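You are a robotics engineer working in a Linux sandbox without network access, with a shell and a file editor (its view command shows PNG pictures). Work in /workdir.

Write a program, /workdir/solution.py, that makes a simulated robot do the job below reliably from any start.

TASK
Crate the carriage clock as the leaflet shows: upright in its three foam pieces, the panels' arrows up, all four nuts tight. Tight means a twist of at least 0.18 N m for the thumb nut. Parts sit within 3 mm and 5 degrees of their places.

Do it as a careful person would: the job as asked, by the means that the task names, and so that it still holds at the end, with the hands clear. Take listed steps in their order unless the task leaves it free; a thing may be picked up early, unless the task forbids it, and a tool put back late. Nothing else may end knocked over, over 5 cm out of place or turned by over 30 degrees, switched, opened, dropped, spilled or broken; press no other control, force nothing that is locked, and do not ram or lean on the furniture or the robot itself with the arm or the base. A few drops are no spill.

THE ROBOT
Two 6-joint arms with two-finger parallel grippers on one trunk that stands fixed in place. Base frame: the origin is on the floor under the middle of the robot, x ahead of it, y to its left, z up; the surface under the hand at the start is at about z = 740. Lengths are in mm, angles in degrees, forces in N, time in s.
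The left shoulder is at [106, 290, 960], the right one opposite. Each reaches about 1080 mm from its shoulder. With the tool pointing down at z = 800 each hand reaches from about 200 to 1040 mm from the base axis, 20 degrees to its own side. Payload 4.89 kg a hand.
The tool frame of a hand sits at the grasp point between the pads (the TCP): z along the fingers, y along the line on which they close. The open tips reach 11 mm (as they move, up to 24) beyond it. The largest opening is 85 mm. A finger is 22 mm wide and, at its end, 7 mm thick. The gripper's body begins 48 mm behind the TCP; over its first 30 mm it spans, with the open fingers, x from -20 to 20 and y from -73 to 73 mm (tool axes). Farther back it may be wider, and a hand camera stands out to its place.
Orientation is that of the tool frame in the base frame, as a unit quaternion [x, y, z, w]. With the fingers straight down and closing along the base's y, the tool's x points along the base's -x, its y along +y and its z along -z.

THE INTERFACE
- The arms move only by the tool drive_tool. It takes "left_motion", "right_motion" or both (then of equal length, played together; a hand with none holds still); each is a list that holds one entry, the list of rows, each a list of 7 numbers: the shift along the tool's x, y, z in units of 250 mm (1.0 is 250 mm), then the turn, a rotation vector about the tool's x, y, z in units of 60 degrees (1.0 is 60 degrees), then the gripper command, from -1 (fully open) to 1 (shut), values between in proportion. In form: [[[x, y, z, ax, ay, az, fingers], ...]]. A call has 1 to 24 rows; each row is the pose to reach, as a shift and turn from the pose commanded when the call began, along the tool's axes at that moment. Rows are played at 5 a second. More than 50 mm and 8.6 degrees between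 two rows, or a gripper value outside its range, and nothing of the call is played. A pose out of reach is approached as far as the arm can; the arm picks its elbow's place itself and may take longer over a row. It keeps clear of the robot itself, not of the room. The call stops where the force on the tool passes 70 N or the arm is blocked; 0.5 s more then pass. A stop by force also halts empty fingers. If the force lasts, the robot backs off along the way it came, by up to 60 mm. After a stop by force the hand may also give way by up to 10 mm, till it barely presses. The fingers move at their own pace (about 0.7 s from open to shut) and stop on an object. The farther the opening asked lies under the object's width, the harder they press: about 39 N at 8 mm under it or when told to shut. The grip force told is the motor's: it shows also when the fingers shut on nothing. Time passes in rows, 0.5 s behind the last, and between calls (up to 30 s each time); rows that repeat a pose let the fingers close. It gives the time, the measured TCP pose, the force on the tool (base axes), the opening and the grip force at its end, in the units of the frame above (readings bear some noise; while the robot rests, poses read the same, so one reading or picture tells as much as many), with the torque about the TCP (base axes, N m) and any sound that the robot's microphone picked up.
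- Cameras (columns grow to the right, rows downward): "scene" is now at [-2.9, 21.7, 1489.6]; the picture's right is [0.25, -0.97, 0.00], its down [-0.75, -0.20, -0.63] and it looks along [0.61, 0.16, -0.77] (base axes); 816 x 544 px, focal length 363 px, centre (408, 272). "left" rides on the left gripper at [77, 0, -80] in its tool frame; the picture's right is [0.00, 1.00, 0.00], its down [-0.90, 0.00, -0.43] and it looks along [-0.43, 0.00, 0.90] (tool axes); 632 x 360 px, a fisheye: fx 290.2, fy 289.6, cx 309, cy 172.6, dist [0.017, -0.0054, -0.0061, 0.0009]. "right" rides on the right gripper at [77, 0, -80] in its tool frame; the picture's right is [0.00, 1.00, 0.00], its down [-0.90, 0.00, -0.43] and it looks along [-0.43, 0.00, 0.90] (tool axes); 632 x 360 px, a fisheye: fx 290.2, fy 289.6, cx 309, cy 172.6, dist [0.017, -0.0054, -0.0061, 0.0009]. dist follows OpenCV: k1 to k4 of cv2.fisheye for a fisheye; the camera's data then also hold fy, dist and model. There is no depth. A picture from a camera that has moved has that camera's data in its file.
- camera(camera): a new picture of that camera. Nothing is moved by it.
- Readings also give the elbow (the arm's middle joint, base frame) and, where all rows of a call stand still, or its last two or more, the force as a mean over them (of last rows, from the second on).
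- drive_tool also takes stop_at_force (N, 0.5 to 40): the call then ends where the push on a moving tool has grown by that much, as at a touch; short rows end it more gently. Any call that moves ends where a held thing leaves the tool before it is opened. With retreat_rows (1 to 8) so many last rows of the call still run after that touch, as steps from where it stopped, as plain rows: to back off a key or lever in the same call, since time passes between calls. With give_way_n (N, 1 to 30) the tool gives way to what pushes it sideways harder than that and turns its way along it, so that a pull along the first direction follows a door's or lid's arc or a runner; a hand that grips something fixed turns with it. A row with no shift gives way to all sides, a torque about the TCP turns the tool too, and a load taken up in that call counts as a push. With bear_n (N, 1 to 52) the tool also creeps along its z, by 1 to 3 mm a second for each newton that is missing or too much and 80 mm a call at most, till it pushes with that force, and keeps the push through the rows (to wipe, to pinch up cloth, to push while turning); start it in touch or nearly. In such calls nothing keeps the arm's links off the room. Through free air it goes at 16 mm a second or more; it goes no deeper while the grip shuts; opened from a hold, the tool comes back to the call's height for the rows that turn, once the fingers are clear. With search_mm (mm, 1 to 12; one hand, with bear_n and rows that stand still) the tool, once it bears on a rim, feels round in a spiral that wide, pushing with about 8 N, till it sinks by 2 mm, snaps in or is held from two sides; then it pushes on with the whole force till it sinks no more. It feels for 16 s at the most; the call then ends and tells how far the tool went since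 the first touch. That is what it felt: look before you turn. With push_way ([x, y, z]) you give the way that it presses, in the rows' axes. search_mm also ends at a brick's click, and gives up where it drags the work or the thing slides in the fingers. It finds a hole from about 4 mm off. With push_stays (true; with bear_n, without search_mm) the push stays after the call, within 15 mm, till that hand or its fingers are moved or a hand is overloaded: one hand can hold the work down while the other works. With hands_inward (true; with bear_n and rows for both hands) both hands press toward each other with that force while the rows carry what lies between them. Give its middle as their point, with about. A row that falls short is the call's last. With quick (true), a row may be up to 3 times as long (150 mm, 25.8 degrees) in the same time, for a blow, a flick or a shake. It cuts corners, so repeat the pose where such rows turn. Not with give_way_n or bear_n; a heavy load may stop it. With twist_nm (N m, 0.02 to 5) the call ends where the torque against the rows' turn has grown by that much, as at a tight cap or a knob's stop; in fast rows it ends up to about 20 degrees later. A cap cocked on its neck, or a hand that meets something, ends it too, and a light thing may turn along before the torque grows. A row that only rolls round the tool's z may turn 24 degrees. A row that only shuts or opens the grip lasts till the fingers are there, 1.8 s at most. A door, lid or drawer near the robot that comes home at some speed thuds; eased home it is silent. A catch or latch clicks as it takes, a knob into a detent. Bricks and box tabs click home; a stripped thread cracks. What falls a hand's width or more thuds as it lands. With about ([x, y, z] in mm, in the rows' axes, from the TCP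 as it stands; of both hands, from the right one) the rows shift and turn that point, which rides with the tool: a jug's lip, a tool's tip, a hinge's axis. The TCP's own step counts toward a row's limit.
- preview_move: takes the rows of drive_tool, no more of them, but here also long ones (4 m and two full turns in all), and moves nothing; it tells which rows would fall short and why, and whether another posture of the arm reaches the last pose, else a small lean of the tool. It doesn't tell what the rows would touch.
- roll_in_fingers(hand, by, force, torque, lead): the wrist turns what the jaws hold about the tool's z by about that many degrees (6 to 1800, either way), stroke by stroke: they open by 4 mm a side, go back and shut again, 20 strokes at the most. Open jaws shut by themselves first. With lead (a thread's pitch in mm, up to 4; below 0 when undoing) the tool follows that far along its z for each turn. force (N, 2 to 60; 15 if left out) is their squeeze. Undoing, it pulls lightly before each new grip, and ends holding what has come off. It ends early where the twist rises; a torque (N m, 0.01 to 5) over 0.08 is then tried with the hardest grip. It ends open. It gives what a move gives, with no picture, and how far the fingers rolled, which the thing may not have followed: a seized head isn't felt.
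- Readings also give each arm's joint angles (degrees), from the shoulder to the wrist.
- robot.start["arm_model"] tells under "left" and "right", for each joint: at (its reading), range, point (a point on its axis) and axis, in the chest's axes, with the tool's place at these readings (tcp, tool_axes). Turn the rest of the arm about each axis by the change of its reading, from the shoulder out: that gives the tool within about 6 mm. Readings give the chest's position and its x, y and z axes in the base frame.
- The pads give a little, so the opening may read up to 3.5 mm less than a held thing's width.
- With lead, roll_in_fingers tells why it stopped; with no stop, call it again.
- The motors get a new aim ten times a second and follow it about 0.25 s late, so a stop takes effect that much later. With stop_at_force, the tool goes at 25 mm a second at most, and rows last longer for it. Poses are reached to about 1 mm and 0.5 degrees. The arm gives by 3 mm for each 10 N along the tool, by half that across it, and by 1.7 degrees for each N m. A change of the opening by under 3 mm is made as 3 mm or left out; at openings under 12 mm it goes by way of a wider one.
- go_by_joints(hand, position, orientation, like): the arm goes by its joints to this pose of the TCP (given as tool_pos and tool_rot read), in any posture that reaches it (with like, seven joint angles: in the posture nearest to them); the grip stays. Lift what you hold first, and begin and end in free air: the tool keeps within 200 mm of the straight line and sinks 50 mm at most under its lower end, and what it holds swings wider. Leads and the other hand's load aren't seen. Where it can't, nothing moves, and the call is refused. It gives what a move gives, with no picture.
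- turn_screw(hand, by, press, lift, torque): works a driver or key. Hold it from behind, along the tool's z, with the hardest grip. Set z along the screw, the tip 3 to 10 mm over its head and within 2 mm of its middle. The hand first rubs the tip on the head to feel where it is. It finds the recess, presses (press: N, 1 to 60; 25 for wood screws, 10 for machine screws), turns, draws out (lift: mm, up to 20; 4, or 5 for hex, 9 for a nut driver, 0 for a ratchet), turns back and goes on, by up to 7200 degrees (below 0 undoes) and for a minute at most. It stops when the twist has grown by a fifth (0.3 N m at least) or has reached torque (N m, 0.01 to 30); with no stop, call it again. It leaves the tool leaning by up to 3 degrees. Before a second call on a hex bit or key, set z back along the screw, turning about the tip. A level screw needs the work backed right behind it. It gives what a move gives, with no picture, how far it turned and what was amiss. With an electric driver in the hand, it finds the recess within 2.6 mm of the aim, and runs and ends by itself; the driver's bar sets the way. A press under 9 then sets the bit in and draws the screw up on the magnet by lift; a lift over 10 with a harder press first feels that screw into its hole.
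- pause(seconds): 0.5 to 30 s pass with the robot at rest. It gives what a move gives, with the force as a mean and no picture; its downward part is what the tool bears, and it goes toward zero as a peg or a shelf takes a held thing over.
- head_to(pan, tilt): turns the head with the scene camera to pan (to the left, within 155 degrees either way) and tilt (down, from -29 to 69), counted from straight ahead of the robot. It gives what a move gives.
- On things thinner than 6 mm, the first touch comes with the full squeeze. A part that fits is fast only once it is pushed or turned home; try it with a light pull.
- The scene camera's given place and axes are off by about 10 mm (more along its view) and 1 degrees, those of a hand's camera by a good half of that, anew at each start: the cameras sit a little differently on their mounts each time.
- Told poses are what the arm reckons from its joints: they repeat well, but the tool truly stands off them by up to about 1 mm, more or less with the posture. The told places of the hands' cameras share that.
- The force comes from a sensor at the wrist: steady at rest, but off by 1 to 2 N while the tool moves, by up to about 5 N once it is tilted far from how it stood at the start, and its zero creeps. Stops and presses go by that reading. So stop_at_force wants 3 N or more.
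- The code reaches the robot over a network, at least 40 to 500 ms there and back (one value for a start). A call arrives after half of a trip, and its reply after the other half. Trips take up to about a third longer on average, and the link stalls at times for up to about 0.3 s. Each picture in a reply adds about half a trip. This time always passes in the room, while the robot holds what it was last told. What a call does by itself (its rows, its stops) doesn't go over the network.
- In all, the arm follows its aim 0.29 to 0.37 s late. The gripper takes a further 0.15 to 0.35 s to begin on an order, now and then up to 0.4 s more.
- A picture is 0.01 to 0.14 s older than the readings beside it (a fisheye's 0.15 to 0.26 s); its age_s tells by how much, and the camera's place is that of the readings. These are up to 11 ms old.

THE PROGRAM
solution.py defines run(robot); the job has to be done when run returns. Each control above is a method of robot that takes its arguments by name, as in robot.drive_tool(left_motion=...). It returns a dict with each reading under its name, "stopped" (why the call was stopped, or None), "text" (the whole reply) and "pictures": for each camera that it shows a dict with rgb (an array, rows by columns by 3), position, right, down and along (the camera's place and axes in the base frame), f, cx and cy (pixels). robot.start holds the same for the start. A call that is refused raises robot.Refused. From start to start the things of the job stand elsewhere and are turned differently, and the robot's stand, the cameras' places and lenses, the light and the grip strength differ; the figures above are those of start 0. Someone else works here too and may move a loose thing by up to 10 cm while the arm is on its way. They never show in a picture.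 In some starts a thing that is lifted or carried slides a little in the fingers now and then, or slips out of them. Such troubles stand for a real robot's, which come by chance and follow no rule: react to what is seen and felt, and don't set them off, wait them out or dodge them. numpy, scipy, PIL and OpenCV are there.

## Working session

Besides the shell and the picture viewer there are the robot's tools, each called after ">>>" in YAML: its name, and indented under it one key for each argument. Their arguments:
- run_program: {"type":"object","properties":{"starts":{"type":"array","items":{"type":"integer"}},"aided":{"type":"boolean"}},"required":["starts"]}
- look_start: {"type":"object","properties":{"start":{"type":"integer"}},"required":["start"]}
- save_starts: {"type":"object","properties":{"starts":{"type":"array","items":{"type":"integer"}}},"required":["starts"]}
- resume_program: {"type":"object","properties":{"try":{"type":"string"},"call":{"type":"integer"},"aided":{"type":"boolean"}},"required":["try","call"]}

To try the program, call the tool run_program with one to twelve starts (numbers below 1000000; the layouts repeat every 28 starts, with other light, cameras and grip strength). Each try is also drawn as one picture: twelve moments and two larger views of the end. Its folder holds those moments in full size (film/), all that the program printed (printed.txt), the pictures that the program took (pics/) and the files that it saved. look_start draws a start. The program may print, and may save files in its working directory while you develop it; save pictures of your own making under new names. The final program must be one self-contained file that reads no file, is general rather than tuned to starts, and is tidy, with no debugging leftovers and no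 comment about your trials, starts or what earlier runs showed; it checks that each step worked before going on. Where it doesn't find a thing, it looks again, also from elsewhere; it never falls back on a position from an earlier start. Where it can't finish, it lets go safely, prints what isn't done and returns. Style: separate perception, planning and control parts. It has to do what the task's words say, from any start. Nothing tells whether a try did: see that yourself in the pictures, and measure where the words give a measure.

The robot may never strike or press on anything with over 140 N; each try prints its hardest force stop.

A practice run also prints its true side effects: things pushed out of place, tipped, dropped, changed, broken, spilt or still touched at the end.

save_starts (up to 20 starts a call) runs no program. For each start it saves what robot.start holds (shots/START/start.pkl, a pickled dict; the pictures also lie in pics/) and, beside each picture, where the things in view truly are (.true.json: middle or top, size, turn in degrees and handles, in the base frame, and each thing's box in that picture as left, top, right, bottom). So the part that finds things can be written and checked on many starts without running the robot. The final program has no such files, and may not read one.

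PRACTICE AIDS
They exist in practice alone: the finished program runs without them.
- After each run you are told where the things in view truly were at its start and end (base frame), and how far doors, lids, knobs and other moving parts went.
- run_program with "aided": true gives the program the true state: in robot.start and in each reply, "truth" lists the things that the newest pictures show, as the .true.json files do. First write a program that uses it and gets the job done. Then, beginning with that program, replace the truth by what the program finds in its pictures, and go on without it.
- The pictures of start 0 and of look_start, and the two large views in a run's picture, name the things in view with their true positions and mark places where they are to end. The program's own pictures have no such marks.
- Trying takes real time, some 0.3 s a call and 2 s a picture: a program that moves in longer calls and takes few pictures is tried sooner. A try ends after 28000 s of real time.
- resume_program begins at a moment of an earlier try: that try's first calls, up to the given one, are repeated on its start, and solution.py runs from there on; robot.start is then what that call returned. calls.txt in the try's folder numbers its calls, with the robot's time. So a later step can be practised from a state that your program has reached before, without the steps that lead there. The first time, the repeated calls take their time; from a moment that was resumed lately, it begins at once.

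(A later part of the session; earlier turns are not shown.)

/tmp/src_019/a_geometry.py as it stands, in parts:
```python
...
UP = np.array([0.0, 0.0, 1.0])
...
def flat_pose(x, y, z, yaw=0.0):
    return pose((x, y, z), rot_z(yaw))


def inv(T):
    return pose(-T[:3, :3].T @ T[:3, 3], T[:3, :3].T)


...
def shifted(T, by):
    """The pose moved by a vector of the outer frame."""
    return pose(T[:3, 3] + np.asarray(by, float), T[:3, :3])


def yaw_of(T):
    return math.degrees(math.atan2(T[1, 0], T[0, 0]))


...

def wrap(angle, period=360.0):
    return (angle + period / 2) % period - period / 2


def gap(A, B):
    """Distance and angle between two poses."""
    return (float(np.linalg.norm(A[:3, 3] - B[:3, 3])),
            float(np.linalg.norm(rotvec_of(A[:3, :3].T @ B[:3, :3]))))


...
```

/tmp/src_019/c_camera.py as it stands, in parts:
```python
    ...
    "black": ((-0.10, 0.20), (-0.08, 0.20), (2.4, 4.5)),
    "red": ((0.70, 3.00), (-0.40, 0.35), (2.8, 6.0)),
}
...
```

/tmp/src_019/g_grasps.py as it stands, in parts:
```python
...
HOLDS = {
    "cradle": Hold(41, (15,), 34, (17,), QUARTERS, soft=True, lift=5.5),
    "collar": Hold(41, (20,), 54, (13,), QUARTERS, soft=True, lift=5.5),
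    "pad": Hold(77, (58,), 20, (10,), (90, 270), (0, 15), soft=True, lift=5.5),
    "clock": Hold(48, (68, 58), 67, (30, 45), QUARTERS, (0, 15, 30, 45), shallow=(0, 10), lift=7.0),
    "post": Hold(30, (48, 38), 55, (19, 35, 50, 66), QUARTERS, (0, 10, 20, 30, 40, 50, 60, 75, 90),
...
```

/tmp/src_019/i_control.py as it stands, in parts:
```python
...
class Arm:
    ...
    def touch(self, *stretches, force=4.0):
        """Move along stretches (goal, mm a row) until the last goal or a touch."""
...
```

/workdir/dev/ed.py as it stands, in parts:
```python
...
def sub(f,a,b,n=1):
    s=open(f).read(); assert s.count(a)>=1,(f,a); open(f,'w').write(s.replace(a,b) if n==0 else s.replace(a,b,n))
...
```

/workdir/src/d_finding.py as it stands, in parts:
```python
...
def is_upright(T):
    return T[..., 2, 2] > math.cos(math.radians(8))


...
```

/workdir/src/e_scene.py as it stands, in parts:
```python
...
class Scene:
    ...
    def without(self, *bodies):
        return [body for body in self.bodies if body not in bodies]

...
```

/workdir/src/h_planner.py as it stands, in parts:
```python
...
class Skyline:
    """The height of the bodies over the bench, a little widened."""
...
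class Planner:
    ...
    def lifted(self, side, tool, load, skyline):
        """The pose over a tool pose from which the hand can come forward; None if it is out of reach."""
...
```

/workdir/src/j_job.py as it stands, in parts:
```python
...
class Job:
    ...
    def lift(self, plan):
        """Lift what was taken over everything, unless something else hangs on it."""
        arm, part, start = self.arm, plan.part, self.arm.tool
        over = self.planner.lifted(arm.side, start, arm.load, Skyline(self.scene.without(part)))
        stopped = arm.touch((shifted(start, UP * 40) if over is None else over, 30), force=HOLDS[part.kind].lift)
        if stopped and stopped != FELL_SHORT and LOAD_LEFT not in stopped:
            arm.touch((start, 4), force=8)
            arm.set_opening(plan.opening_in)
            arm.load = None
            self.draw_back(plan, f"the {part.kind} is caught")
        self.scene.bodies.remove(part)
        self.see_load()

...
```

```bash
cd /workdir && cat src/e_scene.py src/g_grasps.py src/f_reach.py
```

```text
from d_finding import *


# ======================================================================
# Perception: what is known about the bench
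# ======================================================================

BENCH_GRID = (np.arange(300.0, 800, 10), np.arange(-500.0, 700, 10))
LARGE_KINDS = ("base", "cradle", "collar", "pad", "clock", "top", "bar")
SEEN, GONE = 0.40, 0.27     # merits of a body that a close view confirms, and rules out
SOME_COLOUR = 0.35          # the share of its colour that a known body still shows in shade or glare
SEATED = (0.6, 0.6, 0.02, 0.02, 0.02, 1.5)      # the play of a part in the crate
LYING = (2, 2, 2, 2, 2, 2)

# How a held part may lie otherwise than thought, in the tool's axes.
FIRM = (0.3, 0.1, 0.01, 0.01, 0.01, 0.01)
SANK = (0.7, 0.2, 2.5, 0.3, 0.1, 0.3)
SLID = (2, 0.3, 3, 0.4, 0.6, 0.5)
TIPPED = (2, 0.3, 3, 0.4, 3, 0.5)
FLOATING = (1.5, 0.4, 4, 0.4, 1.5, 0.6)


def in_tool_axes(body, spread):
    """The covariance of a held body's pose."""
    back = inv(body.T)
    carry = block_diag(back[:3, :3], back[:3, :3])
    carry[:3, 3:] = np.radians(np.cross(back[:3, 3], back[:3, :3].T).T)
    return carry @ np.diag(np.square(spread)) @ carry.T


class Scene:
    """The bodies on the bench and in the crate, clutter that is none of them, and where the bench is bare."""

    def __init__(self):
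        self.bodies = []
        self.clutter = np.zeros((0, 3))
        self.bare = np.zeros([len(axis) for axis in BENCH_GRID], bool)

    @property
    def base(self):
        return next((body for body in self.bodies if body.kind == "base"), None)

    def loose(self, kind):
        return [body for body in self.bodies if body.kind == kind and not body.sits_on]

    def packed(self, *kinds):
        return [body for body in self.bodies if body.sits_on and (body.kind in kinds or not kinds)]

    def lacking(self, kind):
        return LOOKS[kind].count - sum(body.kind == kind for body in self.bodies)

    def twist(self, part):
        """By how much a packed part is turned on its seat."""
        return gap(part.seat, part.T)[1]

    def without(self, *bodies):
        return [body for body in self.bodies if body not in bodies]

    def begin(self, views_by_hand):
        """Calibrate the hands' cameras on a first survey, and find what it shows."""
        pads, views = [], sum(views_by_hand, [])
        for own in views_by_hand:
            pads += calibrate_on_fingers(own)
            calibrate_tint(own)
        finder = Finder(views)
        finder.add_missing(self.bodies, LARGE_KINDS, SURE)
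        free = {**{view.mount: MOUNT_SPREAD for view in views}, **{body: RESTING for body in self.bodies}}
        fit(free, views, fixed=pads, arm_spread=ARM_SPREAD, reaches=(4, 3, 2))
        self._find(finder)
        self._map(finder)

    def search(self, views, wanted=None):
        """Bring the loose things up to date with new views; a wanted kind is sought lying anyhow, too."""
        finder = Finder(views)
        for body in [body for body in self.bodies if body.kind != "base" and not body.sits_on]:
            near = best_views(body, views, 4)
            if sum(shown_share(body, view, self.bodies) > 0.4 for view in near) >= 3:
                if finder.settle(body, self.bodies, SOME_COLOUR) < SEEN - LOOKS[body.kind].doubt:
                    self.bodies.remove(body)
        self._find(finder)
        if wanted:
            finder.add_missing(self.bodies, [wanted], LIKELY, anyhow=True)
        self.clutter = self._unexplained(self.clutter)

    def _find(self, finder):
        had_base = self.base
        for least in (SURE, LIKELY):
            finder.add_missing(self.bodies, LOOKS, least)
        if self.base and not had_base or not self.packed():
            self._face_robot()

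    def _face_robot(self):
        """The base looks the same from four sides: its front is the side that faces the robot."""
        if self.base:
            off = -90 - yaw_of(self.base.T)
            self.base.T = self.base.T @ pose(rot=rot_z(off - wrap(off, 90)))

    def _unexplained(self, points):
        return points[inside_share(points[:, None], self.bodies, 9.0) == 0]

    def _map(self, finder):
        lengths = np.linalg.norm(finder.lines[:, 1] - finder.lines[:, 0], axis=1)
        points = np.concatenate([np.linspace(*line, int(length / 6) + 2) for line, length in zip(finder.lines, lengths)]
                                + [np.zeros((0, 3))])
        points = self._unexplained(points[points[:, 2] > TABLE_Z + 15])
        self.clutter = points[cKDTree(points).query_ball_point(points, 15, return_length=True) > 9]
        spots = grid_points(*BENCH_GRID, [TABLE_Z])
        hits, seen = np.zeros(len(spots)), np.zeros(len(spots))
        for view in finder.views:
            cells = view.cells(view.project(spots))
            shown = view.clear[cells] & (np.linalg.norm(spots[:, :2] - view.camera[:2, 3], axis=1) < 280)
            shown[shown] = ~hidden(spots[shown], view, self.bodies)
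            hits, seen = hits + (view.mask("mat")[cells] & shown), seen + shown
        covered = inside_share(spots[:, None], self.bodies, 10.0) > 0
        self.bare = ndimage.binary_closing(((hits > 0.6 * seen) | covered).reshape(self.bare.shape))

    def bare_spots(self, radius):
        """Points of the bench that have nothing but the job's things within a radius."""
        room = ndimage.distance_transform_edt(self.bare, sampling=10.0)
        return grid_points(*BENCH_GRID, [TABLE_Z])[room.ravel() > radius]

    def track(self, part, views):
        """Refit a part to close views, if they show it there or nearby; tells its merit."""
        level, kept = set_down(part.kind, part.T[None])
        kept = kept[0] and not part.sits_on and part.T[2, 2] > 0
        spread = np.minimum(LOOKS[part.kind].spread if kept else LYING, 3)
        start, tried = part.T, []
        for width in (0, 1, 4):
            part.T = level[0] if kept and part.kind != "panel" else start
            if width:
                climb(part, views, np.where(spread < 2, spread, spread * width), (1.0, 0.5, 0.25, 0.12), 500)
            fit({part: spread}, views, self.bodies, reaches=(6, 4, 3, 2))
            tried.append((merit(part, views, self.bodies, SOME_COLOUR) - LOOKS[part.kind].doubt * bool(width), part.T))
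            if tried[-1][0] > 0.73 - LOOKS[part.kind].doubt:
                break
        worth, found = max(tried, key=lambda t: t[0])
        part.T = found if worth > SEEN else start
        if worth > SEEN and part.kind == "post" and abs(part.world[2, 2]) > 0.9:
            turn_right_way(part, views, self.bodies, 0.04 if part.sits_on else 0.0)
        note("  track", part.kind, [round(t[0], 2) for t in tried], twist_between(start, part.T))  # dev
        return worth

    def rules_out(self, part, view):
        fit({}, [view], self.bodies, [part], reaches=())
        return merit(part, [view], self.bodies, SOME_COLOUR) < GONE

    @staticmethod
    def slips(load, view):
        """Guesses at how a held part lies, each with its spread and with the merit that it has to gain."""
        start, doubt, down = load.T, LOOKS[load.kind].doubt, -view.tool[2, :3]
        if load.kind == "panel":
            return [(start, FIRM, 0)] + [(shifted(start, drop * down), SANK, doubt) for drop in (0, 4, 8)]
        slips = grid_points((0, -5, 5, -10, 10), (0, -5, 5, 10), (0, -6, 6, -12, 12, -20, 20))
        pivot = pose((0, 0, tip_reach(view.opening) - 10))
        stack = pivot @ poses(slips[:, [0, 0, 1]] * (1, 0, 1), spin(slips[:, 2:] * (0, 1, 0))) @ inv(pivot) @ start
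        votes = edge_votes(load.shape, view.tool @ stack, view, 400)[0]
        return [(start, FIRM, 0), (start, SLID, doubt / 2), (shifted(start, 5 * down), SLID, doubt),
                (start, TIPPED, doubt + 0.04)] + [(T, TIPPED, doubt + 0.06) for T in stack[np.argsort(-votes)[:4]]]

    def track_load(self, load, view, floating):
        """Refit a held part, which keeps its place unless the view shows that it slid; tells its merit."""
        start, doubt, tried = load.T, LOOKS[load.kind].doubt, []
        for load.T, spread, handicap in self.slips(load, view):
            fit({load: in_tool_axes(load, FLOATING if floating else spread)}, [view], self.bodies,
                reaches=(10, 6, 3, 2) if handicap else (5, 3, 2))
            tried.append((merit(load, [view], self.bodies, SOME_COLOUR) - handicap, load.T))
            if len(tried) == 4 and max(worth for worth, _ in tried) > 0.75 - 2 * doubt:
                break
        worth, found = max(tried, key=lambda t: t[0])
        load.T = found if worth > GONE else start
        note("  load", load.kind, np.round([t[0] for t in tried], 2), twist_between(pose(), found @ inv(start)))  # dev
        return worth

    def seat(self, part, slot, views):
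        """Count a part as packed if the views show it in its slot, else as loose where it seems to be."""
        part.T, part.seat, part.sits_on = slot.T, slot.T, self.base
        self.track_crate(views)
        seated, worth, doubt = part.T, merit(part, views, self.bodies, SOME_COLOUR), LOOKS[part.kind].doubt
        elsewhere = self.track(part, views) > worth + doubt + 0.04 and gap(seated, part.T)[0] > 2.5
        elsewhere |= gap(seated, part.T)[1] > 45
        off = np.abs(twist_between(slot.T, seated))
        note("  seated", slot.kind, round(worth, 2), elsewhere, twist_between(slot.T, seated))  # dev
        if worth > SEEN - doubt and not elsewhere:
            part.T = seated
            if off[:2].max() < slot.play[0] and off[5] < slot.play[1]:
                return True
        part.T, part.sits_on = part.world, None
        return False

    def track_crate(self, views, load=None):
        """Refit the base and what is packed on it; tells whether the views show them there or nearby."""
        base, packed = self.base, self.packed()
        crate, others = [base] + packed, self.bodies + ([load] if load else [])
        base.T = flat_pose(*base.T[:2, 3], TABLE_Z, yaw_of(base.T))
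        start, tried = [base.T] + [blend(part.seat, part.T, 0.5) for part in packed], []
        for width in (0, 1, 4):
            for body, T in zip(crate, start):
                body.T = T
            if width:
                climb(base, views, np.multiply((4, 4, 0, 0, 0, 2), width), (1.0, 0.5, 0.25, 0.12), 400,
                      self.packed("post", "top", "bar"))
            free = {base: (2, 2, 0.5, 0.08, 0.08, 1), **{part: SEATED for part in packed}}
            matches = fit(free, views, others, reaches=(5, 3, 2))
            votes = np.concatenate([match.agreement() for match in matches] + [np.zeros(10)])
            tried.append((votes.mean() - 0.02 * width, [body.T for body in crate]))
            if tried[0][0] > 0.58:
                break
        worth, found = max(tried, key=lambda t: t[0])
        for body, T in zip(crate, found if worth > SEEN else start):
            body.T = T
        note("  crate", [round(t[0], 2) for t in tried], len(votes), twist_between(start[0], found[0]))  # dev
        return worth > SEEN

    def find_crate(self, views):
        """Look for a crate that has been moved far; tells whether it was found."""
        base = self.base
        for found in Finder(views).find("base", 1, self.without(base, *self.packed()), LIKELY - 0.1):
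            off = yaw_of(base.T) - yaw_of(found.T)
            base.T = found.T @ pose(rot=rot_z(off - wrap(off, 90)))
            return True
        return False
from f_reach import *


# ======================================================================
# Planning: the leaflet's steps, and the ways to hold each part
# ======================================================================

@dataclass(eq=False)
class Slot:
    """A part's place in the base's frame, whose y points away from the robot."""
    kind: str
    T: np.ndarray
    ledges: tuple                 # the heights over its seat at which the part may meet a rim, from the top down
    play: tuple = (3.0, 5.0)      # how far off and turned it may sit, so that the next parts still fit
    bias: tuple = (0.0, 0.0)      # where to aim within its play
    push: float = 4.0             # the force that slides it in
    release: float = 0.0          # the height at which it is let go, where the fingers can't follow it

    @property
    def entry(self):
        return self.ledges[0]

    @property
    def over_rods(self):
        """The height over its seat at which the part is level with the rods' ends."""
        return ROD_TOP_Z - self.T[2, 3] - SHAPES[self.kind].bounds[0, 2]

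    @property
    def asides(self):
        """Shifts at which a part that sticks may find its way; those away from the foam come first."""
        outward = math.degrees(math.atan2(self.T[1, 3], self.T[0, 3]))
        rings = ((1.5, (0, 60, -60, 120, -120, 180)), (2.8, (30, -30, 90, -90, 150, -150)))
        return [rot_z(outward + angle) @ (radius, 0, 0) for radius, angles in rings for angle in angles]


def leaflet():
    """The places in the leaflet's order; of like ones, those far from the robot come first."""
    corners = [(k, *ROD_XY[k]) for k in (3, 2, 0, 1)]
    sides = [(0, ROD_OFFSET, 0), (-ROD_OFFSET, 0, 90), (ROD_OFFSET, 0, 90), (0, -ROD_OFFSET, 0)]
    return [Slot("cradle", flat_pose(0, 0, DECK_Z), (10,), (1.2, 0.9)),
            Slot("clock", flat_pose(0, 0, 38), (22,)),
            Slot("collar", flat_pose(0, 0, 60), (53, 45), (1.4, 1.0), release=7),
            *[Slot("post", flat_pose(x, y, 81, 90 * k), (146, 88, 34, 8), bias=0.4 * np.sign((x, y)), push=9)
              for k, x, y in corners],
            *[Slot("panel", flat_pose(x, y, DECK_Z, yaw), (110, 88, 34), (2.5, 2.5), push=6) for x, y, yaw in sides],
            Slot("pad", flat_pose(0, 0, 114), (22,), release=2),
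            Slot("top", flat_pose(0, 0, 136), (36,)),
            *[Slot("bar", flat_pose(0, y, 142), (30,)) for y in (ROD_OFFSET, -ROD_OFFSET)],
            *[Slot("nut", flat_pose(x, y, 154), (18,)) for _, x, y in corners]]


def panel_by_corner(end, outward, aside, height, tilt, swing=0.0):
    """A panel's pose in its slot's frame, given by one lower corner: the other one is raised by the tilt."""
    corner = pose((end * SHAPES["panel"].bounds[1, 0], 0, 0))
    return corner @ pose((end * outward, aside, height), rot_z(swing) @ rot_y(end * tilt)) @ inv(corner)


@dataclass
class Hold:
    """How a kind of part is taken. Foam is held from inside its holes, so that it keeps its shape."""
    width: float          # the opening while it is held
    openings: tuple       # on the way in and out
    top: float            # the height of the face that the fingers reach over
    depths: tuple         # and how far they do
    turns: tuple          # directions of the closing axis
    leans: tuple = (0, 15, 30)
    slides: tuple = (0,)  # along the part, from its middle
    shallow: tuple = (0,)  # of a leaning hand: toward its own side of the part
    soft: bool = False
    lift: float = 4.0     # a pull that lifts it, and nothing that it may hang on


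QUARTERS, HALVES, ANY_TURN = (0, 90, 180, 270), (0, 180), tuple(range(0, 360, 15))
HOLDS = {
    "cradle": Hold(41, (15,), 34, (17,), QUARTERS, soft=True, lift=5.5),
    "collar": Hold(41, (20,), 54, (13,), QUARTERS, soft=True, lift=5.5),
    "pad": Hold(77, (58,), 20, (10,), (90, 270), (0, 15), soft=True, lift=5.5),
    "clock": Hold(48, (68, 58), 67, (30, 45), QUARTERS, (0, 15, 30, 45), shallow=(0, 10), lift=7.0),
    "post": Hold(30, (48, 38), 55, (19, 35, 50, 66), QUARTERS, (0, 10, 20, 30, 40, 50, 60, 75, 90),
                 shallow=(0, 7, 15)),
    "panel": Hold(6, (22, 14), 109, (19,), HALVES, (0, 10, 20, 30), (0, -20, 20)),
    "top": Hold(18, (36,), 20, (12.5,), HALVES, lift=5.0),
    "bar": Hold(24, (42, 32), 12, (10,), HALVES, slides=(0, -25, 25)),
    "nut": Hold(27, (44, 35), NUT_HEIGHT, (13.5, 10), ANY_TURN, (0, 15, 30, 45), shallow=(0, 4)),
}


def symmetries(kind):
    """The turns that leave a part looking the same."""
    if kind == "post":
        return [pose(), END_OVER_END]
    turns = {"clock": (0,), "top": (0,), "cradle": QUARTERS, "collar": QUARTERS, "nut": ANY_TURN[::2]}
    return [pose(rot=rot_z(turn)) for turn in turns.get(kind, HALVES)]


def resting_poses(kind):
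    """How a part can be left on the bench, each with a cost: upright, or on its side on the way to that."""
    shape = SHAPES[kind]
    turns = [(0, pose())] + [(0, END_OVER_END)] * (kind == "post")
    if kind in ("post", "clock", "nut"):
        turns += [(14, pose(rot=rot_y(90) @ rot_z(roll))) for roll in (ANY_TURN if kind == "nut" else QUARTERS)]
    turns = [(cost, T @ pose(-shape.centre)) for cost, T in turns]
    return [(cost, shifted(T, -UP * apply(T, shape.hull)[:, 2].min())) for cost, T in turns]


@dataclass(eq=False)
class Grasp:
    """The tool's pose in a part's frame."""
    T: np.ndarray
    lean: float
    cost: float
    plain: bool       # over the part's middle and at the least depth, as fits into the crate


@lru_cache(maxsize=None)
def grasps(kind):
    """The hand may lean about its closing axis, so the pads always lie flat on the part."""
    hold, part, found = HOLDS[kind], Body(kind, pose()), []
    leans = sorted({sign * lean for lean in hold.leans for sign in (1, -1)})
    for lean, depth, slide, shallow in itertools.product(leans, hold.depths, hold.slides, hold.shallow):
        if shallow and abs(lean) < 30:
            continue
        pad_z = hold.top - depth + 10 * math.cos(math.radians(lean)) + 11 * abs(math.sin(math.radians(lean)))
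        pads = tool_pose((slide + shallow * np.sign(lean), 0, pad_z), 0, (0, lean, 0))
        cost = abs(slide) / 15 + shallow / 6 + (lean / 35) ** 2 * (depth == hold.depths[0])
        for turn in hold.turns:
            T = flat_pose(0, 0, 0, turn) @ backed(pads, tip_reach(hold.width) - 10)
            if clearance(hand_shape(hold.openings[-1]), T, [part]) > (-2 if hold.soft else 2.5):
                found.append(Grasp(T, lean, cost, depth == hold.depths[0] and not shallow))
    if kind == "post":
        found += [replace(grasp, T=END_OVER_END @ grasp.T) for grasp in found]
    return found
from e_scene import *


# ======================================================================
# Planning: what the arms can reach
# ======================================================================

WRIST_BACK, WRIST_RADIUS = 242.0, 60.0


class Chain:
    """The kinematics of one arm, in the base frame."""

    MARGINS = np.array([5.0, 5.0, 14.0, 5.0, 5.0, 6.0])

    def __init__(self, model, chest):
        self.moving = [k for k, (low, high) in enumerate(model["range"]) if low < high]
        self.zero = np.array(model["at"])[self.moving]
        self.low, self.high = np.array(model["range"])[self.moving].T
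        self.points = apply(chest, model["point"])[self.moving]
        self.axes = unit(np.array(model["axis"])[self.moving] @ chest[:3, :3].T)
        self.tool = chest @ pose(model["tcp"], np.transpose(model["tool_axes"]))
        self.yaw_signs = np.sign([self.axes[0, 2], -self.axes[5] @ self.tool[:3, 2]])
        self.shoulder = self.points[0]
        self.home = np.array([450.0, self.shoulder[1] / 2, 1000.0])

    def stretch(self, tool):
        """A rough cost of how far out and across the arm has to reach; infinite where it surely can't."""
        distance = np.linalg.norm(tool[:3, 3] - WRIST_BACK * tool[:3, 2] - self.shoulder)
        across = max(0.0, -tool[1, 3] * np.sign(self.shoulder[1]))
        return math.inf if distance > 950 else (distance / 800) ** 4 + (across / 150) ** 2

    def wrist_points(self, joints):
        """Points along the middle of the wrist's links."""
        tool, points, _ = self.forward(joints)
        points[5] = backed(tool, WRIST_BACK)[:3, 3]
        return points_along(np.stack([points[2:5], points[3:6]], 1), 6).reshape(-1, 3)[3:]

    def forward(self, joints):
        """The tool's pose, and a point and the direction of each joint's axis."""
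        turns = spin(self.axes * (joints - self.zero)[:, None])
        T, points, axes = np.eye(4), [], []
        for point, axis, turn in zip(self.points, self.axes, turns):
            points.append(apply(T, point))
            axes.append(T[:3, :3] @ axis)
            T = T @ pose(point - turn @ point, turn)
        return T @ self.tool, np.array(points), np.array(axes)

    def solve(self, target):
        """Joint angles for a tool pose, in the posture of the start; None where it is out of reach."""
        if math.isinf(self.stretch(target)):
            return None
        joints = self.zero.copy()
        joints[5] += self.yaw_signs[1] * wrap(heading_of(target) - heading_of(self.tool))
        for _ in range(25):
            T, points, axes = self.forward(joints)
            error = np.concatenate([target[:3, 3] - T[:3, 3], 4 * rotvec_of(target[:3, :3] @ T[:3, :3].T)])
            if np.abs(error).max() < 1.0:
                joints[5] = wrap(joints[5])
                inside = (joints > self.low + self.MARGINS) & (joints < self.high - self.MARGINS)
                return joints if inside.all() else None
            J = np.vstack([np.radians(np.cross(axes, T[:3, 3] - points)).T, 4 * axes.T])
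            step = np.linalg.solve(J.T @ J + 0.02 * np.eye(6), J.T @ error)
            joints = joints + step * min(1.0, 25.0 / np.abs(step).max())
            joints[2] = max(joints[2], 8.0)
        return None

    def turn_between(self, start, goal):
        """The change of heading that takes the wrist from one pose to another without unwinding."""
        turn = wrap(heading_of(goal) - heading_of(start))
        a, b = self.solve(start), self.solve(goal)
        if a is None or b is None:
            return turn
        by_joints = self.yaw_signs @ (b - a)[[0, 5]]
        return by_joints + wrap(turn - by_joints)

    def misses(self, waypoints):
        """How many poses on the way along some waypoints are out of reach."""
        legs = [leg(a, b, self.turn_between(a, b), 44.0) for a, b in zip(waypoints, waypoints[1:])]
        return sum(self.solve(tool) is None for tools in legs for tool in tools[::-2])


def leg(start, goal, turn, step):
    """Tool poses along a straight line, eased at both ends, with the heading changing by the given turn."""
    heading, lean, swing = heading_of(start), lean_of(start), lean_of(goal) - lean_of(start)
    way = goal[:3, 3] - start[:3, 3]
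    rows = max(np.linalg.norm(way) / step, (abs(turn) + np.linalg.norm(swing)) / 7.5)
    speeds = np.ones(max(1, math.ceil(rows)))
    if rows > 0.3:
        speeds = np.concatenate([[0.4], speeds, [0.4, 0.1]])
    return [tool_pose(start[:3, 3] + share * way, heading + share * turn, lean + share * swing)
            for share in np.cumsum(speeds) / speeds.sum()]
```

```bash
cd /workdir && cat src/h_planner.py src/i_control.py
```

```text
from g_grasps import *


# ======================================================================
# Planning: which hand takes which part, and along what route
# ======================================================================

HOVERS = (95.0, 42.0)       # how far behind a grasp the hand stops to look
HEADROOM = 15.0
MOST_LEAN = 62.0


class Skyline:
    """The height of the bodies over the bench, a little widened."""

    def __init__(self, bodies, widen=20):
        self.heights = np.full((130, 200), TABLE_Z)
        for body in bodies:
            corners, covered = body.corners, np.zeros(self.heights.shape, np.uint8)
            cv2.fillConvexPoly(covered, cv2.convexHull(np.int32(self._cells(corners)[::-1]).T.copy()), 1)
            self.heights = np.maximum(self.heights, covered * corners[:, 2].max())
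        self.heights = ndimage.maximum_filter(self.heights, 2 * (widen // 10) + 1)

    def _cells(self, points):
        return tuple(np.clip(np.rint(points[..., k] / 10).astype(int) + first, 0, size - 1)
                     for k, first, size in ((0, 0, 130), (1, 100, 200)))

    def rise(self, points, floor=TABLE_Z):
        """By how much points have to rise to be over everything."""
        return float((np.maximum(self.heights[self._cells(points)], floor) - points[..., 2]).max())


@dataclass(eq=False)
class Plan:
    """One hand takes a part and puts it into its slot, or, with no slot, upright on the bench."""
    side: str
    part: Body
    grasp: Grasp
    goal: np.ndarray = None     # the part's pose at the end, in the frame of the slot or the base frame
    slot: Slot = None
    opening_in: int = 0
    opening_out: int = 0

    @property
    def pick(self):
        return self.part.world @ self.grasp.T


def at_height(tool, z):
    return shifted(tool, UP * (z - tool[2, 3]))


def at_most(tool, x):
    return shifted(tool, (min(0.0, x - tool[0, 3]), 0, 0))


def righted(tool, share):
    """A tool pose with only a share of its lean."""
    return tool_pose(tool[:3, 3], heading_of(tool), share * lean_of(tool))


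def strain(tool):
    """How awkward a tool pose is: best is straight down, with the camera on the robot's side."""
    lean = math.degrees(math.acos(np.clip(-tool[2, 2], -1, 1)))
    return math.inf if lean > MOST_LEAN else (lean / 25) ** 2 + (heading_of(tool) / 90) ** 2


def cheapest(options, judge, limit=math.inf):
    """Of (cost, option) pairs, the one whose cost is least once the judge has added to it."""
    best, chosen = limit, None
    for cost, option in sorted(options, key=lambda pair: pair[0]):
        if cost >= best:
            break
        total = cost + judge(option)
        if total < best:
            best, chosen = total, option
    return best, chosen


class Planner:
    """Chooses grasps and routes for the scene as it is known."""

    def __init__(self, scene, chains):
        self.scene, self.chains = scene, chains
        self.failed_picks = []
        self._stations = {}

    @property
    def front(self):
        """Behind this x stand leaflets and other tall things: a hand goes there only straight ahead."""
        return self.scene.base.T[0, 3] if self.scene.base else 550.0

    def within_reach(self, side, tool):
        """A tool pose, drawn toward the arm's own side of the bench until the arm reaches it."""
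        chain = self.chains[side]
        way = unit((chain.home - tool[:3, 3]) * (1, 1, 0))
        for distance in range(0, 500, 20):
            if chain.solve(shifted(tool, way * distance)) is not None:
                return shifted(tool, way * distance)
        return None

    @staticmethod
    def clear_height(skyline, tools, load, floor=TABLE_Z):
        """The height of the TCP at which the hand and its load pass over everything in some poses."""
        points = hand_shape(60).points[::5]
        if load:
            points = np.vstack([points, apply(load.T, load.shape.points[::4]), apply(load.T, load.shape.hull)])
        return skyline.rise(place_all(np.array([at_height(tool, 0) for tool in tools]), points), floor) + HEADROOM

    def lifted(self, side, tool, load, skyline):
        """The pose over a tool pose from which the hand can come forward; None if it is out of reach."""
        way = leg(tool, at_most(tool, self.front), 0, 20)
        for floor in (TABLE_Z + 110, TABLE_Z):
            over = at_height(tool, max(tool[2, 3], self.clear_height(skyline, way, load, floor)))
            if self.chains[side].solve(over) is not None:
                return over
        return None

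    def route(self, side, start, goal, load):
        """Waypoints from one tool pose to another: up, forward, across, back and down."""
        chain, skyline = self.chains[side], Skyline(self.scene.bodies)
        if np.linalg.norm((goal - start)[:2, 3]) < 12 and gap(start, goal)[1] < 6:
            return [at_height(goal if goal[2, 3] < start[2, 3] else start, max(start[2, 3], goal[2, 3])), goal]
        first, last = (self.lifted(side, tool, load, skyline) for tool in (start, goal))
        first, last = start if first is None else first, goal if last is None else last
        routes = []
        for inset, share in itertools.product(range(0, 200, 40), (1, 0.5, 0)):
            a, b = (at_most(righted(tool, share), self.front - inset) for tool in (first, last))
            across = leg(a, b, chain.turn_between(a, b), 20)
            if share < 1:
                across += leg(first, a, 0, 20) + leg(b, last, 0, 20)
            z = self.clear_height(skyline, across, load, TABLE_Z + 110)
            a, b = at_height(a, max(z, a[2, 3])), at_height(b, max(z, b[2, 3]))
            rise, sink = (at_height(tool, over[2, 3]) if share < 1 or tool[0, 3] <= self.front - inset else tool
                          for tool, over in ((first, a), (last, b)))
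            points = [start]
            for point in (rise, a, b, sink, goal):
                if max(gap(points[-1], point)) > 0.5:
                    points.append(point)
            routes.append((chain.misses(points), points[1:] or [goal]))
            if not routes[-1][0]:
                break
        return min(routes, key=lambda route: route[0])[1]

    def station(self, side, part, grasp, tools):
        """What it costs to have the hand at a grasp and on the way there, and the opening to have."""
        key = side, part, np.round(tools[0], 2).tobytes()
        if key not in self._stations:
            others, load = self.scene.without(part), Body(part.kind, inv(grasp.T), True)
            cost, opening = self.cramp(tools, HOLDS[part.kind], others)
            if math.isfinite(cost):
                cost += self.stretch(side, tools, load, others)
            if math.isfinite(cost):
                cost += self.snag(tools[0], HOLDS[part.kind], others)
            self._stations[key] = cost, opening
        return self._stations[key]

    @staticmethod
    def cramp(tools, hold, others):
        """The cost of too little room for the open hand, and the opening at which it is least."""
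        best = (math.inf, 0)
        for opening in hold.openings:
            hand = hand_shape(opening)
            room = clearance(hand, tools[0], others, 6.0 if hold.soft else min(6.0, (opening - hold.width) / 2))
            if room > -2 and apply(tools[0], hand.hull)[:, 2].min() > TABLE_Z + 0.5:
                room = min(clearance(hand, tool, others, room) for tool in tools[1:])
                best = min(best, (0.1 * (6 - room) ** 2 + 8 * max(0.0, 1 - room), opening), key=lambda b: b[0])
            if room >= 4:
                break
        return best

    @staticmethod
    def snag(tool, hold, others):
        """The cost of what the shut fingers may catch on, at a grasp and straight over it."""
        room = 3.0
        for height in (0, 12, 28, 50, 80):
            room = clearance(hand_shape(hold.width), shifted(tool, UP * height), others, room)
            if room < -0.5:
                return math.inf
        return (3 - room) ** 2

    def burden(self, part):
        """The cost of what lies on a part."""
        room = min(clearance(part.shape, shifted(part.world, UP * height), self.scene.without(part), -1.0)
                   for height in (10, 25, 50))
        return 3 * (-1 - room)

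    def stretch(self, side, tools, load, others):
        """Infinite where the arm can't get to a grasp and away with the load; else the cost of clutter there."""
        chain = self.chains[side]
        joints = chain.solve(tools[0])
        if joints is None or chain.solve(tools[-2]) is None or self.lifted(side, tools[0], load, Skyline(others)) is None:
            return math.inf
        wrist = chain.wrist_points(joints)
        if Skyline(others, 50).rise(wrist) > -WRIST_RADIUS:
            return math.inf
        clutter = self.scene.clutter[np.linalg.norm(self.scene.clutter - tools[0][:3, 3], axis=1) < 400]
        near_hand = box_distance(apply(inv(tools[0]), clutter), hand_shape(40).solids) < 12
        near_wrist = cKDTree(wrist).query(clutter)[0] < WRIST_RADIUS + 10
        return min((near_hand | near_wrist).sum() / 25, 6.0)

    def judge_pick(self, plan):
        tools = [backed(plan.pick, distance) for distance in (0, 15, 28, *HOVERS[::-1])]
        cost, plan.opening_in = self.station(plan.side, plan.part, plan.grasp, tools + [shifted(tools[-1], UP * 45)])
        alike = [np.abs(tools[0] - pick)[:3] < (0.3, 0.3, 0.3, 10) for pick in self.failed_picks]
        return cost + 6 * sum(test.all() for test in alike)

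    def judge_place(self, plan):
        frame = shifted(self.scene.base.T @ plan.slot.T, UP * plan.slot.release) if plan.slot else pose()
        place = frame @ plan.goal @ plan.grasp.T
        tools = [shifted(place, UP * height) for height in (0, 15, 40, 60)]
        cost, plan.opening_out = self.station(plan.side, plan.part, plan.grasp, tools)
        return cost

    def awkward(self, side, tool):
        return strain(tool) + self.chains[side].stretch(tool)

    def picks(self, parts, busy):
        """Every way to take one of some parts in which the hand doesn't lean too far, with a first cost."""
        self._stations = {}
        burdens = {part: self.burden(part) for part in parts}
        for side, part in itertools.product(self.chains, parts):
            for grasp in grasps(part.kind):
                cost = grasp.cost + self.awkward(side, part.world @ grasp.T) + 0.7 * (side != busy)
                cost += burdens[part] - min(burdens.values())
                if math.isfinite(cost):
                    yield cost, Plan(side, part, grasp)

    def straight_in(self, parts, slot, busy):
        """The best way to take one of some parts and put it into a slot, and its cost."""
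        options, target = [], self.scene.base.T @ slot.T
        for cost, plan in self.picks(parts, busy):
            if abs(plan.grasp.lean) <= (0 if slot.kind == "nut" else 30) and plan.grasp.plain:
                for turn in symmetries(slot.kind):
                    more = abs(plan.grasp.lean) / 4 + 1.5 * self.awkward(plan.side, target @ turn @ plan.grasp.T)
                    options.append((cost + more, replace(plan, goal=turn, slot=slot)))

        def judge(plan):
            cost = self.judge_pick(plan)
            return cost + self.judge_place(plan) if math.isfinite(cost) else cost

        return cheapest(options, judge)

    def free_spots(self, part, count=14):
        """Places for a part on the bench, with room round them and in easy reach of both arms, with their costs."""
        radius = np.linalg.norm(part.shape.bounds[1, :2])
        spots = self.scene.bare_spots(radius + 18)
        room = np.min([box_distance(apply(inv(body.world), spots), body.shape.bounds[None])
                       for body in self.scene.without(part)], 0) - radius
        costs = np.linalg.norm((spots[:, :2] - (540, 0)) / (150, 250), axis=1) + 100 / np.clip(room, 1, 70)
        costs[(room < 10) | (spots[:, 0] > self.front + 40)] = np.inf
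        chosen = []
        for k in np.argsort(costs)[:np.isfinite(costs).sum()]:
            if len(chosen) < count and all(np.linalg.norm(spots[k] - spots[j]) > 35 for j in chosen):
                chosen.append(k)
        return [(costs[k], spots[k]) for k in chosen]

    def put_down(self, plan, spots):
        """The best place to stand a part that is taken as planned, and its cost."""
        options = []
        for extra, rest in resting_poses(plan.part.kind):
            if math.isfinite(strain(rest @ plan.grasp.T)):
                for (cost, spot), yaw in itertools.product(spots, range(0, 360, 30)):
                    goal = flat_pose(*spot, yaw) @ rest
                    cost += extra + self.awkward(plan.side, goal @ plan.grasp.T)
                    options.append((cost, replace(plan, goal=goal, slot=None)))

        def judge(option):
            others = self.scene.without(plan.part)
            return self.judge_place(option) if clearance(plan.part.shape, option.goal, others) > 10 else math.inf

        return cheapest(options, judge)

    def by_way_of_bench(self, parts, busy):
        """The best way to stand one of some parts on the bench, to be taken anew, and its cost."""
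        whole, spots = {}, {part: self.free_spots(part) for part in parts}
        parts = [part for part in parts if spots[part]]

        def least_to_come(plan):
            return (plan.grasp.lean / 25) ** 2 + spots[plan.part][0][0]

        def judge(plan):
            cost = self.judge_pick(plan)
            if math.isfinite(cost):
                more, whole[plan] = self.put_down(plan, spots[plan.part])
                cost += more - least_to_come(plan)
            return cost

        cost, plan = cheapest([(cost + least_to_come(plan), plan) for cost, plan in self.picks(parts, busy)], judge)
        return cost, whole.get(plan)

    def next_move(self, parts, slot, busy):
        """A plan that brings one of some parts into a slot, or nearer to it; None if there is none."""
        cost, plan = self.straight_in([part for part in parts if abs(part.world[2, 2]) > 0.96], slot, busy)
        if cost > 20 and slot.kind != "panel":
            other_cost, other = self.by_way_of_bench(parts, busy)
            if other_cost + 10 < cost:
                cost, plan = other_cost, other
        self.cost = cost  # dev
        return plan

    def by_the_edge(self, post, busy):
        """The best way to take hold of a post beside the panels in its grooves; None if there is none."""
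        options = []
        for (cost, plan), aside in itertools.product(self.picks([post], busy), (-17, 17)):
            if plan.grasp.plain and abs(plan.grasp.lean) <= 30:
                T = shifted(plan.grasp.T, aside * np.cross(plan.grasp.T[:3, 1], UP))
                options.append((cost, replace(plan, grasp=replace(plan.grasp, T=T))))
        return cheapest(options, self.judge_pick)[1]

    def in_the_way(self):
        """The loose parts that lie in or on the base."""
        inside = Body("room", self.scene.base.T, shape=Shape([block(166, 166, DECK_Z - 4, ROD_TOP_Z)]))
        return [part for part in self.scene.bodies if part.kind in HOLDS and not part.sits_on
                and clearance(part.shape, part.T, [inside]) < 3]
from h_planner import *


# ======================================================================
# Control: the arms
# ======================================================================

ROWS_PER_CALL = 20
FELL_SHORT, LOAD_LEFT = "the arm fell short", "held thing left"


class Link:
    """The robot's calls, and its newest readings."""

    def __init__(self, robot):
        self.robot = robot
        self.readings = dict(robot.start)

    def call(self, name, **arguments):
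        reply = getattr(self.robot, name)(**arguments)
        self.readings.update(reply)
        return reply

    def drive(self, paths, **options):
        """Play a list of tool poses for one arm or each of both; tells why it stopped early, if it did."""
        count = max(map(len, paths.values()))
        for part in np.array_split(np.arange(count), -(-count // ROWS_PER_CALL)):
            pieces = {arm: [path[min(k, len(path) - 1)] for k in part] for arm, path in paths.items()}
            motions = {f"{arm.side}_motion": [arm.rows(piece)] for arm, piece in pieces.items()}
            slight = {arm: gap(arm.commanded, piece[-1])[0] < 25 for arm, piece in pieces.items()}
            stopped = self.call("drive_tool", **motions, **options)["stopped"]
            if "bear_n" in options:
                return stopped
            for arm, piece in pieces.items():
                short = gap(arm.tool, piece[-1])
                arm.aim = piece[-1] if slight[arm] and not stopped and max(short) < 3.5 else None
                stopped = stopped or (FELL_SHORT if max(short) > 9 else None)
            if stopped:
                return stopped
        return None


class Arm:
    """One arm with its gripper and camera."""

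    def __init__(self, link, side):
        self.link, self.side = link, side
        start = link.readings
        self.chain = Chain(start["arm_model"][side], pose(start["chest position"], np.transpose(start["chest axes"])))
        self.posture = list(self.reading("joint angles"))
        self.mount = Mount()
        self.grip = -1.0
        self.load = None
        self.aim = None

    def reading(self, name):
        return self.link.readings[f"{self.side}_{name}"]

    @property
    def tool(self):
        return pose(self.reading("tool_pos"), Rotation.from_quat(self.reading("tool_rot")).as_matrix())

    @property
    def commanded(self):
        """The pose from which rows count: after a short move its aim, which the tool follows only roughly."""
        return self.tool if self.aim is None else self.aim

    @property
    def opening(self):
        return float(self.reading("grip_width"))

    def rows(self, path):
        """Rows for drive_tool; a step that is too long for one row is cut short, and made up by the next."""
        rows, last = [], self.commanded
        for goal in path:
            distance, angle = gap(last, goal)
            last = blend(last, goal, 1 / max(1.0, distance / 49.5, angle / 8.5))
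            step = inv(self.commanded) @ last
            rows.append([*map(float, step[:3, 3] / 250), *map(float, rotvec_of(step) / 60), self.grip])
        return rows

    def legs(self, waypoints, step=44.0):
        return [leg(start, goal, self.chain.turn_between(start, goal), step)
                for start, goal in zip([self.tool, *waypoints], waypoints)]

    def move(self, *waypoints, step=44.0, **options):
        """Move along straight legs, as many of them in a call as fit."""
        legs = self.legs(waypoints, step)
        while legs:
            path = legs.pop(0)
            while legs and len(path) + len(legs[0]) <= ROWS_PER_CALL:
                path += legs.pop(0)
            stopped = self.link.drive({self: path}, **options)
            if stopped:
                return stopped
        return None

    def touch(self, *stretches, force=4.0):
        """Move along stretches (goal, mm a row) until the last goal or a touch."""
        path = [self.commanded]
        for goal, step in stretches:
            start, (distance, angle) = path[-1], gap(path[-1], goal)
            count = max(1, math.ceil(distance / step), math.ceil(angle / 6))
            path += [blend(start, goal, k / count) for k in range(1, count + 1)]
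        return self.link.drive({self: path[1:]}, stop_at_force=force)

    def peck(self, goals, force, step, slack):
        """Go down to some poses in turn, each from just over the last touch; tells which is the first it gets near."""
        level = self.tool[2, 3]
        for k, goal in enumerate(goals):
            self.touch((at_height(goal, level + 2.5), 2), (goal, step), force=force)
            if self.tool[2, 3] > goal[2, 3] + slack and (not k or self.tool[2, 3] > level + 1):
                self.touch((goal, step), force=force)      # a rub can pass for a touch where the way turns
            level = min(level, self.tool[2, 3])
            note("  peck", self.tool[2, 3] - goal[2, 3])  # dev
            if level < goal[2, 3] + slack:
                return k
        return None

    def unwind(self):
        """Go by the joints to the middle of the arm's reach, into the posture of the start."""
        self.aim = None
        with contextlib.suppress(self.link.robot.Refused):
            self.link.call("go_by_joints", hand=self.side, position=(self.chain.home + UP * 80).tolist(),
                           orientation=Rotation.from_matrix(DOWN).as_quat().tolist(), like=self.posture)

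    def rise(self, height, step=20.0):
        return self.move(shifted(self.tool, UP * height), step=step)

    def feel_in(self, width, force=8.0):
        """Bear down on a rim and feel round for the hole."""
        self.aim = None
        self.link.drive({self: [self.tool] * 2}, bear_n=force, search_mm=width, push_way=(-self.tool[2, :3]).tolist())

    def ask_opening(self, opening):
        """Set the opening that the fingers take with the next move."""
        self.grip = float(np.clip(1 - 2 * opening / 85.0, -1, 1))

    def set_opening(self, opening):
        self.ask_opening(opening)
        if self.link.drive({self: [self.commanded] * 2}):
            self.link.drive({self: [self.commanded] * 2})

    def roll(self, angle, pitch, torque):
        self.aim = None
        reply = self.link.call("roll_in_fingers", hand=self.side, by=angle, lead=pitch, torque=torque)
        self.ask_opening(self.opening)
        return reply

    def look(self):
        picture = self.link.call("camera", camera=self.side)["pictures"][self.side]
        return View(picture, self.mount, self.tool, self.opening)
```

```bash
cd /workdir && cat dev/ed.py; cat dev/mk; cat > /tmp/e1.py <<'EOF'
from ed import *
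sub(J, '''        arm, part, start = self.arm, plan.part, self.arm.tool
        over = self.planner.lifted(arm.side, start, arm.load, Skyline(self.scene.without(part)))
        stopped = arm.touch((shifted(start, UP * 40) if over is None else over, 30), force=HOLDS[part.kind].lift)
''', '''        arm, part, start = self.arm, plan.part, self.arm.tool
        straight = stood_up(part.T) @ inv(part.T) @ start if part.kind == "panel" and is_upright(part.T) else start
        over = self.planner.lifted(arm.side, straight, arm.load, Skyline(self.scene.without(part)))
        way = [(straight, 2)] * (gap(start, straight)[0] > 1) + [(shifted(straight, UP * 40) if over is None else over, 30)]
        stopped = arm.touch(*way, force=HOLDS[part.kind].lift)
''')
sub('/workdir/src/a_geometry.py', '''def wrap(angle, period=360.0):''', '''def stood_up(T):
    """A pose without its tilt."""
    return flat_pose(*T[:3, 3], yaw_of(T))


def wrap(angle, period=360.0):''')
EOF
dev/py /tmp/e1.py; cat dev/tfind.py; cat dev/tscene.py
```

```text
import re
def sub(f,a,b,n=1):
    s=open(f).read(); assert s.count(a)>=1,(f,a); open(f,'w').write(s.replace(a,b) if n==0 else s.replace(a,b,n))
def between(f,a,b,new):
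    s=open(f).read(); i=s.index(a); j=s.index(b,i) if b else len(s); open(f,'w').write(s[:i]+new+s[j:])
D,E,G,H,I,J=['/workdir/src/'+n for n in ('d_finding.py','e_scene.py','g_grasps.py','h_planner.py','i_control.py','j_job.py')]
#!/bin/bash
# mk [STOP] [RESUME state file] [extra.py]: traced dev build
cd /workdir; echo "STOP=${1:-99}; RESUME='${2}'" > /tmp/cfg.py; dev/py dev/build.py /tmp/cfg.py dev/trace.py $3
from dv import *
from d_finding import *
def prep(s):
    V,M=load(SURVEYS[s]+'/log.pkl'); S=[v for v in V if v.name[0]=='s']
    for h in M:
        vs=[v for v in S if v.hand==h]; M[h].pads=calibrate_on_fingers(vs); calibrate_tint(vs)
    return S,M,V
def compare(b,tl):
    ts=[t for t in tl if KIND[t['name']]==b.kind]
    if not ts: return ''
    c=apply(b.world,(0,0,b.shape.centre[2]))
    t=min(ts,key=lambda t:np.linalg.norm(c-t['centre'])); e=np.linalg.norm(c-t['centre'])
    per={'base':90,'cradle':90,'collar':90,'pad':180,'bar':180,'panel':180}.get(b.kind,360)
    tilt=tilt_of(b.world); dt=min(abs(tilt-t['tilt']),abs(180-tilt-t['tilt']) if b.kind=='post' else 999)
    dy=abs(wrap(yaw_of(b.world)-t['yaw'],per)) if t['tilt']<8 else 0
    return ' !!BAD(%.0fmm,y%.0f,t%.0f@%s)'%(e,dy,dt,np.int_(t['centre'])) if e>4.5 or dy>3 or dt>3 else ''
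if __name__=='__main__':
  for s in map(int,sys.argv[1:]):
    t0=time.time(); S,M,V=prep(s); F=Finder(S); B=[]; tl=truth_list(s); out=[]
    F.add_missing(B,list(LOOKS)[:7],SURE)
    fit({**{m:MOUNT_SPREAD for m in M.values()},**{b:RESTING for b in B}},S,fixed=M['left'].pads+M['right'].pads,arm_spread=ARM_SPREAD,reaches=(4,3,2))
    F.add_missing(B,LOOKS,SURE); F.add_missing(B,LOOKS,LIKELY)
    for k,l in LOOKS.items():
        f=[b for b in B if b.kind==k]; o=['%.2f%s'%(b.worth,compare(b,tl)) for b in f if b.worth<SURE or compare(b,tl)]
        if o or len(f)<l.count: out.append('%s[%s]%s'%(k,' '.join(o),'' if len(f)==l.count else ' !!MISSING %d'%(l.count-len(f))))
    print(s,'%.0fs'%(time.time()-t0),*out,flush=True)
    pickle.dump(([(b.kind,b.T) for b in B],{h:(M[h].T,M[h].tint) for h in M}),open('/tmp/found%d.pkl'%s,'wb'))
"""tscene.py layouts: run Scene.begin on stored surveys, save /tmp/scene{n}.pkl, draw maps"""
from dv import *
import e_scene
from e_scene import *
e_scene.note=lambda *a:None
def draw(sc,name=''):
    k=0.55; im=np.full((int(800*k),int(1500*k),3),60,np.uint8)
    px=lambda p:np.int32(np.stack([(850-p[...,1])*k,(1100-p[...,0])*k],-1))
    for p in sc.bare_spots(0): cv2.circle(im,tuple(map(int,px(p))),2,(90,110,90),-1)
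    for p in sc.bare_spots(40): cv2.circle(im,tuple(map(int,px(p))),2,(90,170,90),-1)
    for b in sc.bodies: cv2.polylines(im,[cv2.convexHull(px(b.corners))],True,(255,255,255),1)
    c=sc.clutter[np.argsort(sc.clutter[:,2])]
    for p in c:
        col=cv2.applyColorMap(np.uint8([[np.clip((p[2]-740)*255/300,0,255)]]),cv2.COLORMAP_JET)[0,0]
        cv2.circle(im,tuple(map(int,px(p))),1,tuple(map(int,col)),-1)
    cv2.putText(im,str(name),(5,20),0,.7,(0,255,255),2)
    return im
def load_scene(s):
    bs,cl,bare=pickle.load(open('/workdir/dev/scenes/%d.pkl'%s,'rb')); sc=Scene(); sc.bodies=[Body(k,T) for k,T in bs]; sc.clutter,sc.bare=cl,bare
    return sc
if __name__=='__main__':
  for s in map(int,sys.argv[1:]):
    t0=time.time(); V,M=load(SURVEYS[s]+'/log.pkl'); S=[v for v in V if v.name[0]=='s']
    sc=Scene(); sc.begin([[v for v in S if v.hand==h] for h in M])
    print(s,'%.0fs'%(time.time()-t0),{k:sc.lacking(k) for k in LOOKS if sc.lacking(k)},len(sc.clutter),flush=True)
    pickle.dump(([(b.kind,b.T) for b in sc.bodies],sc.clutter,sc.bare),open('/workdir/dev/scenes/%d.pkl'%s,'wb'))
```

```bash
cd /workdir && sed -i 's/"red": ((0.70, 3.00)/"red": ((0.58, 3.00)/' src/c_camera.py && (dev/py dev/tfind.py 0 1 2 3 4 6 7 8 12 13 14 > /tmp/tf1.txt 2>&1 & dev/py dev/tfind.py 15 16 17 18 19 20 21 22 23 24 25 26 27 > /tmp/tf2.txt 2>&1; wait); cat /tmp/tf1.txt /tmp/tf2.txt
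```

```text
0 35s panel[0.63 !!BAD(3mm,y0,t3@[ 505 -238  800])] rack[] !!MISSING 1 nut[] !!MISSING 1
1 35s
2 49s pad[0.55] clock[0.56] bar[0.61 !!BAD(44mm,y0,t0@[ 580 -140  746])] panel[0.46 !!BAD(17mm,y17,t0@[ 433 -336  800])]
3 30s panel[0.62 !!BAD(4mm,y1,t4@[ 554 -246  800])]
4 36s clock[0.58]
6 28s
7 29s
8 32s panel[] !!MISSING 1
12 33s
13 29s
14 29s panel[0.62 !!BAD(5mm,y0,t3@[ 628 -322  800])] nut[] !!MISSING 1
15 32s
16 45s top[0.49] nut[] !!MISSING 1
17 26s
18 36s post[] !!MISSING 1
19 28s
20 31s
21 31s panel[] !!MISSING 1
22 34s panel[] !!MISSING 2
23 41s post[] !!MISSING 2 panel[0.63 !!BAD(6mm,y0,t3@[ 559 -267  800])]
24 38s clock[] !!MISSING 1
25 27s
26 33s
27 34s panel[] !!MISSING 2
```

```bash
cd /workdir && sed -i 's/"red": ((0.58, 3.00)/"red": ((0.70, 3.00)/' src/c_camera.py && (dev/py dev/tfind.py 0 2 > /tmp/tf1.txt 2>&1 & dev/py dev/tfind.py 14 16 > /tmp/tf2.txt 2>&1; wait); cat /tmp/tf1.txt /tmp/tf2.txt; sed -i 's/"red": ((0.70, 3.00)/"red": ((0.58, 3.00)/' src/c_camera.py; grep -n SURVEYS dev/dv.py
```

```text
0 32s panel[0.63 !!BAD(3mm,y0,t3@[ 505 -238  800])] rack[] !!MISSING 1 nut[] !!MISSING 1
2 48s pad[0.55] clock[0.56] bar[0.61 !!BAD(44mm,y0,t0@[ 580 -140  746])] panel[0.46 !!BAD(17mm,y17,t0@[ 433 -336  800])]
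14 32s panel[0.62 !!BAD(5mm,y0,t3@[ 628 -322  800])] nut[] !!MISSING 1
16 43s top[0.49] nut[] !!MISSING 1
84:SURVEYS={int(d.split('start')[1])%28:d for d in sorted(glob.glob('/workdir/runs/005_*'))+sorted(glob.glob('/workdir/runs/01[01]_*'))}
```

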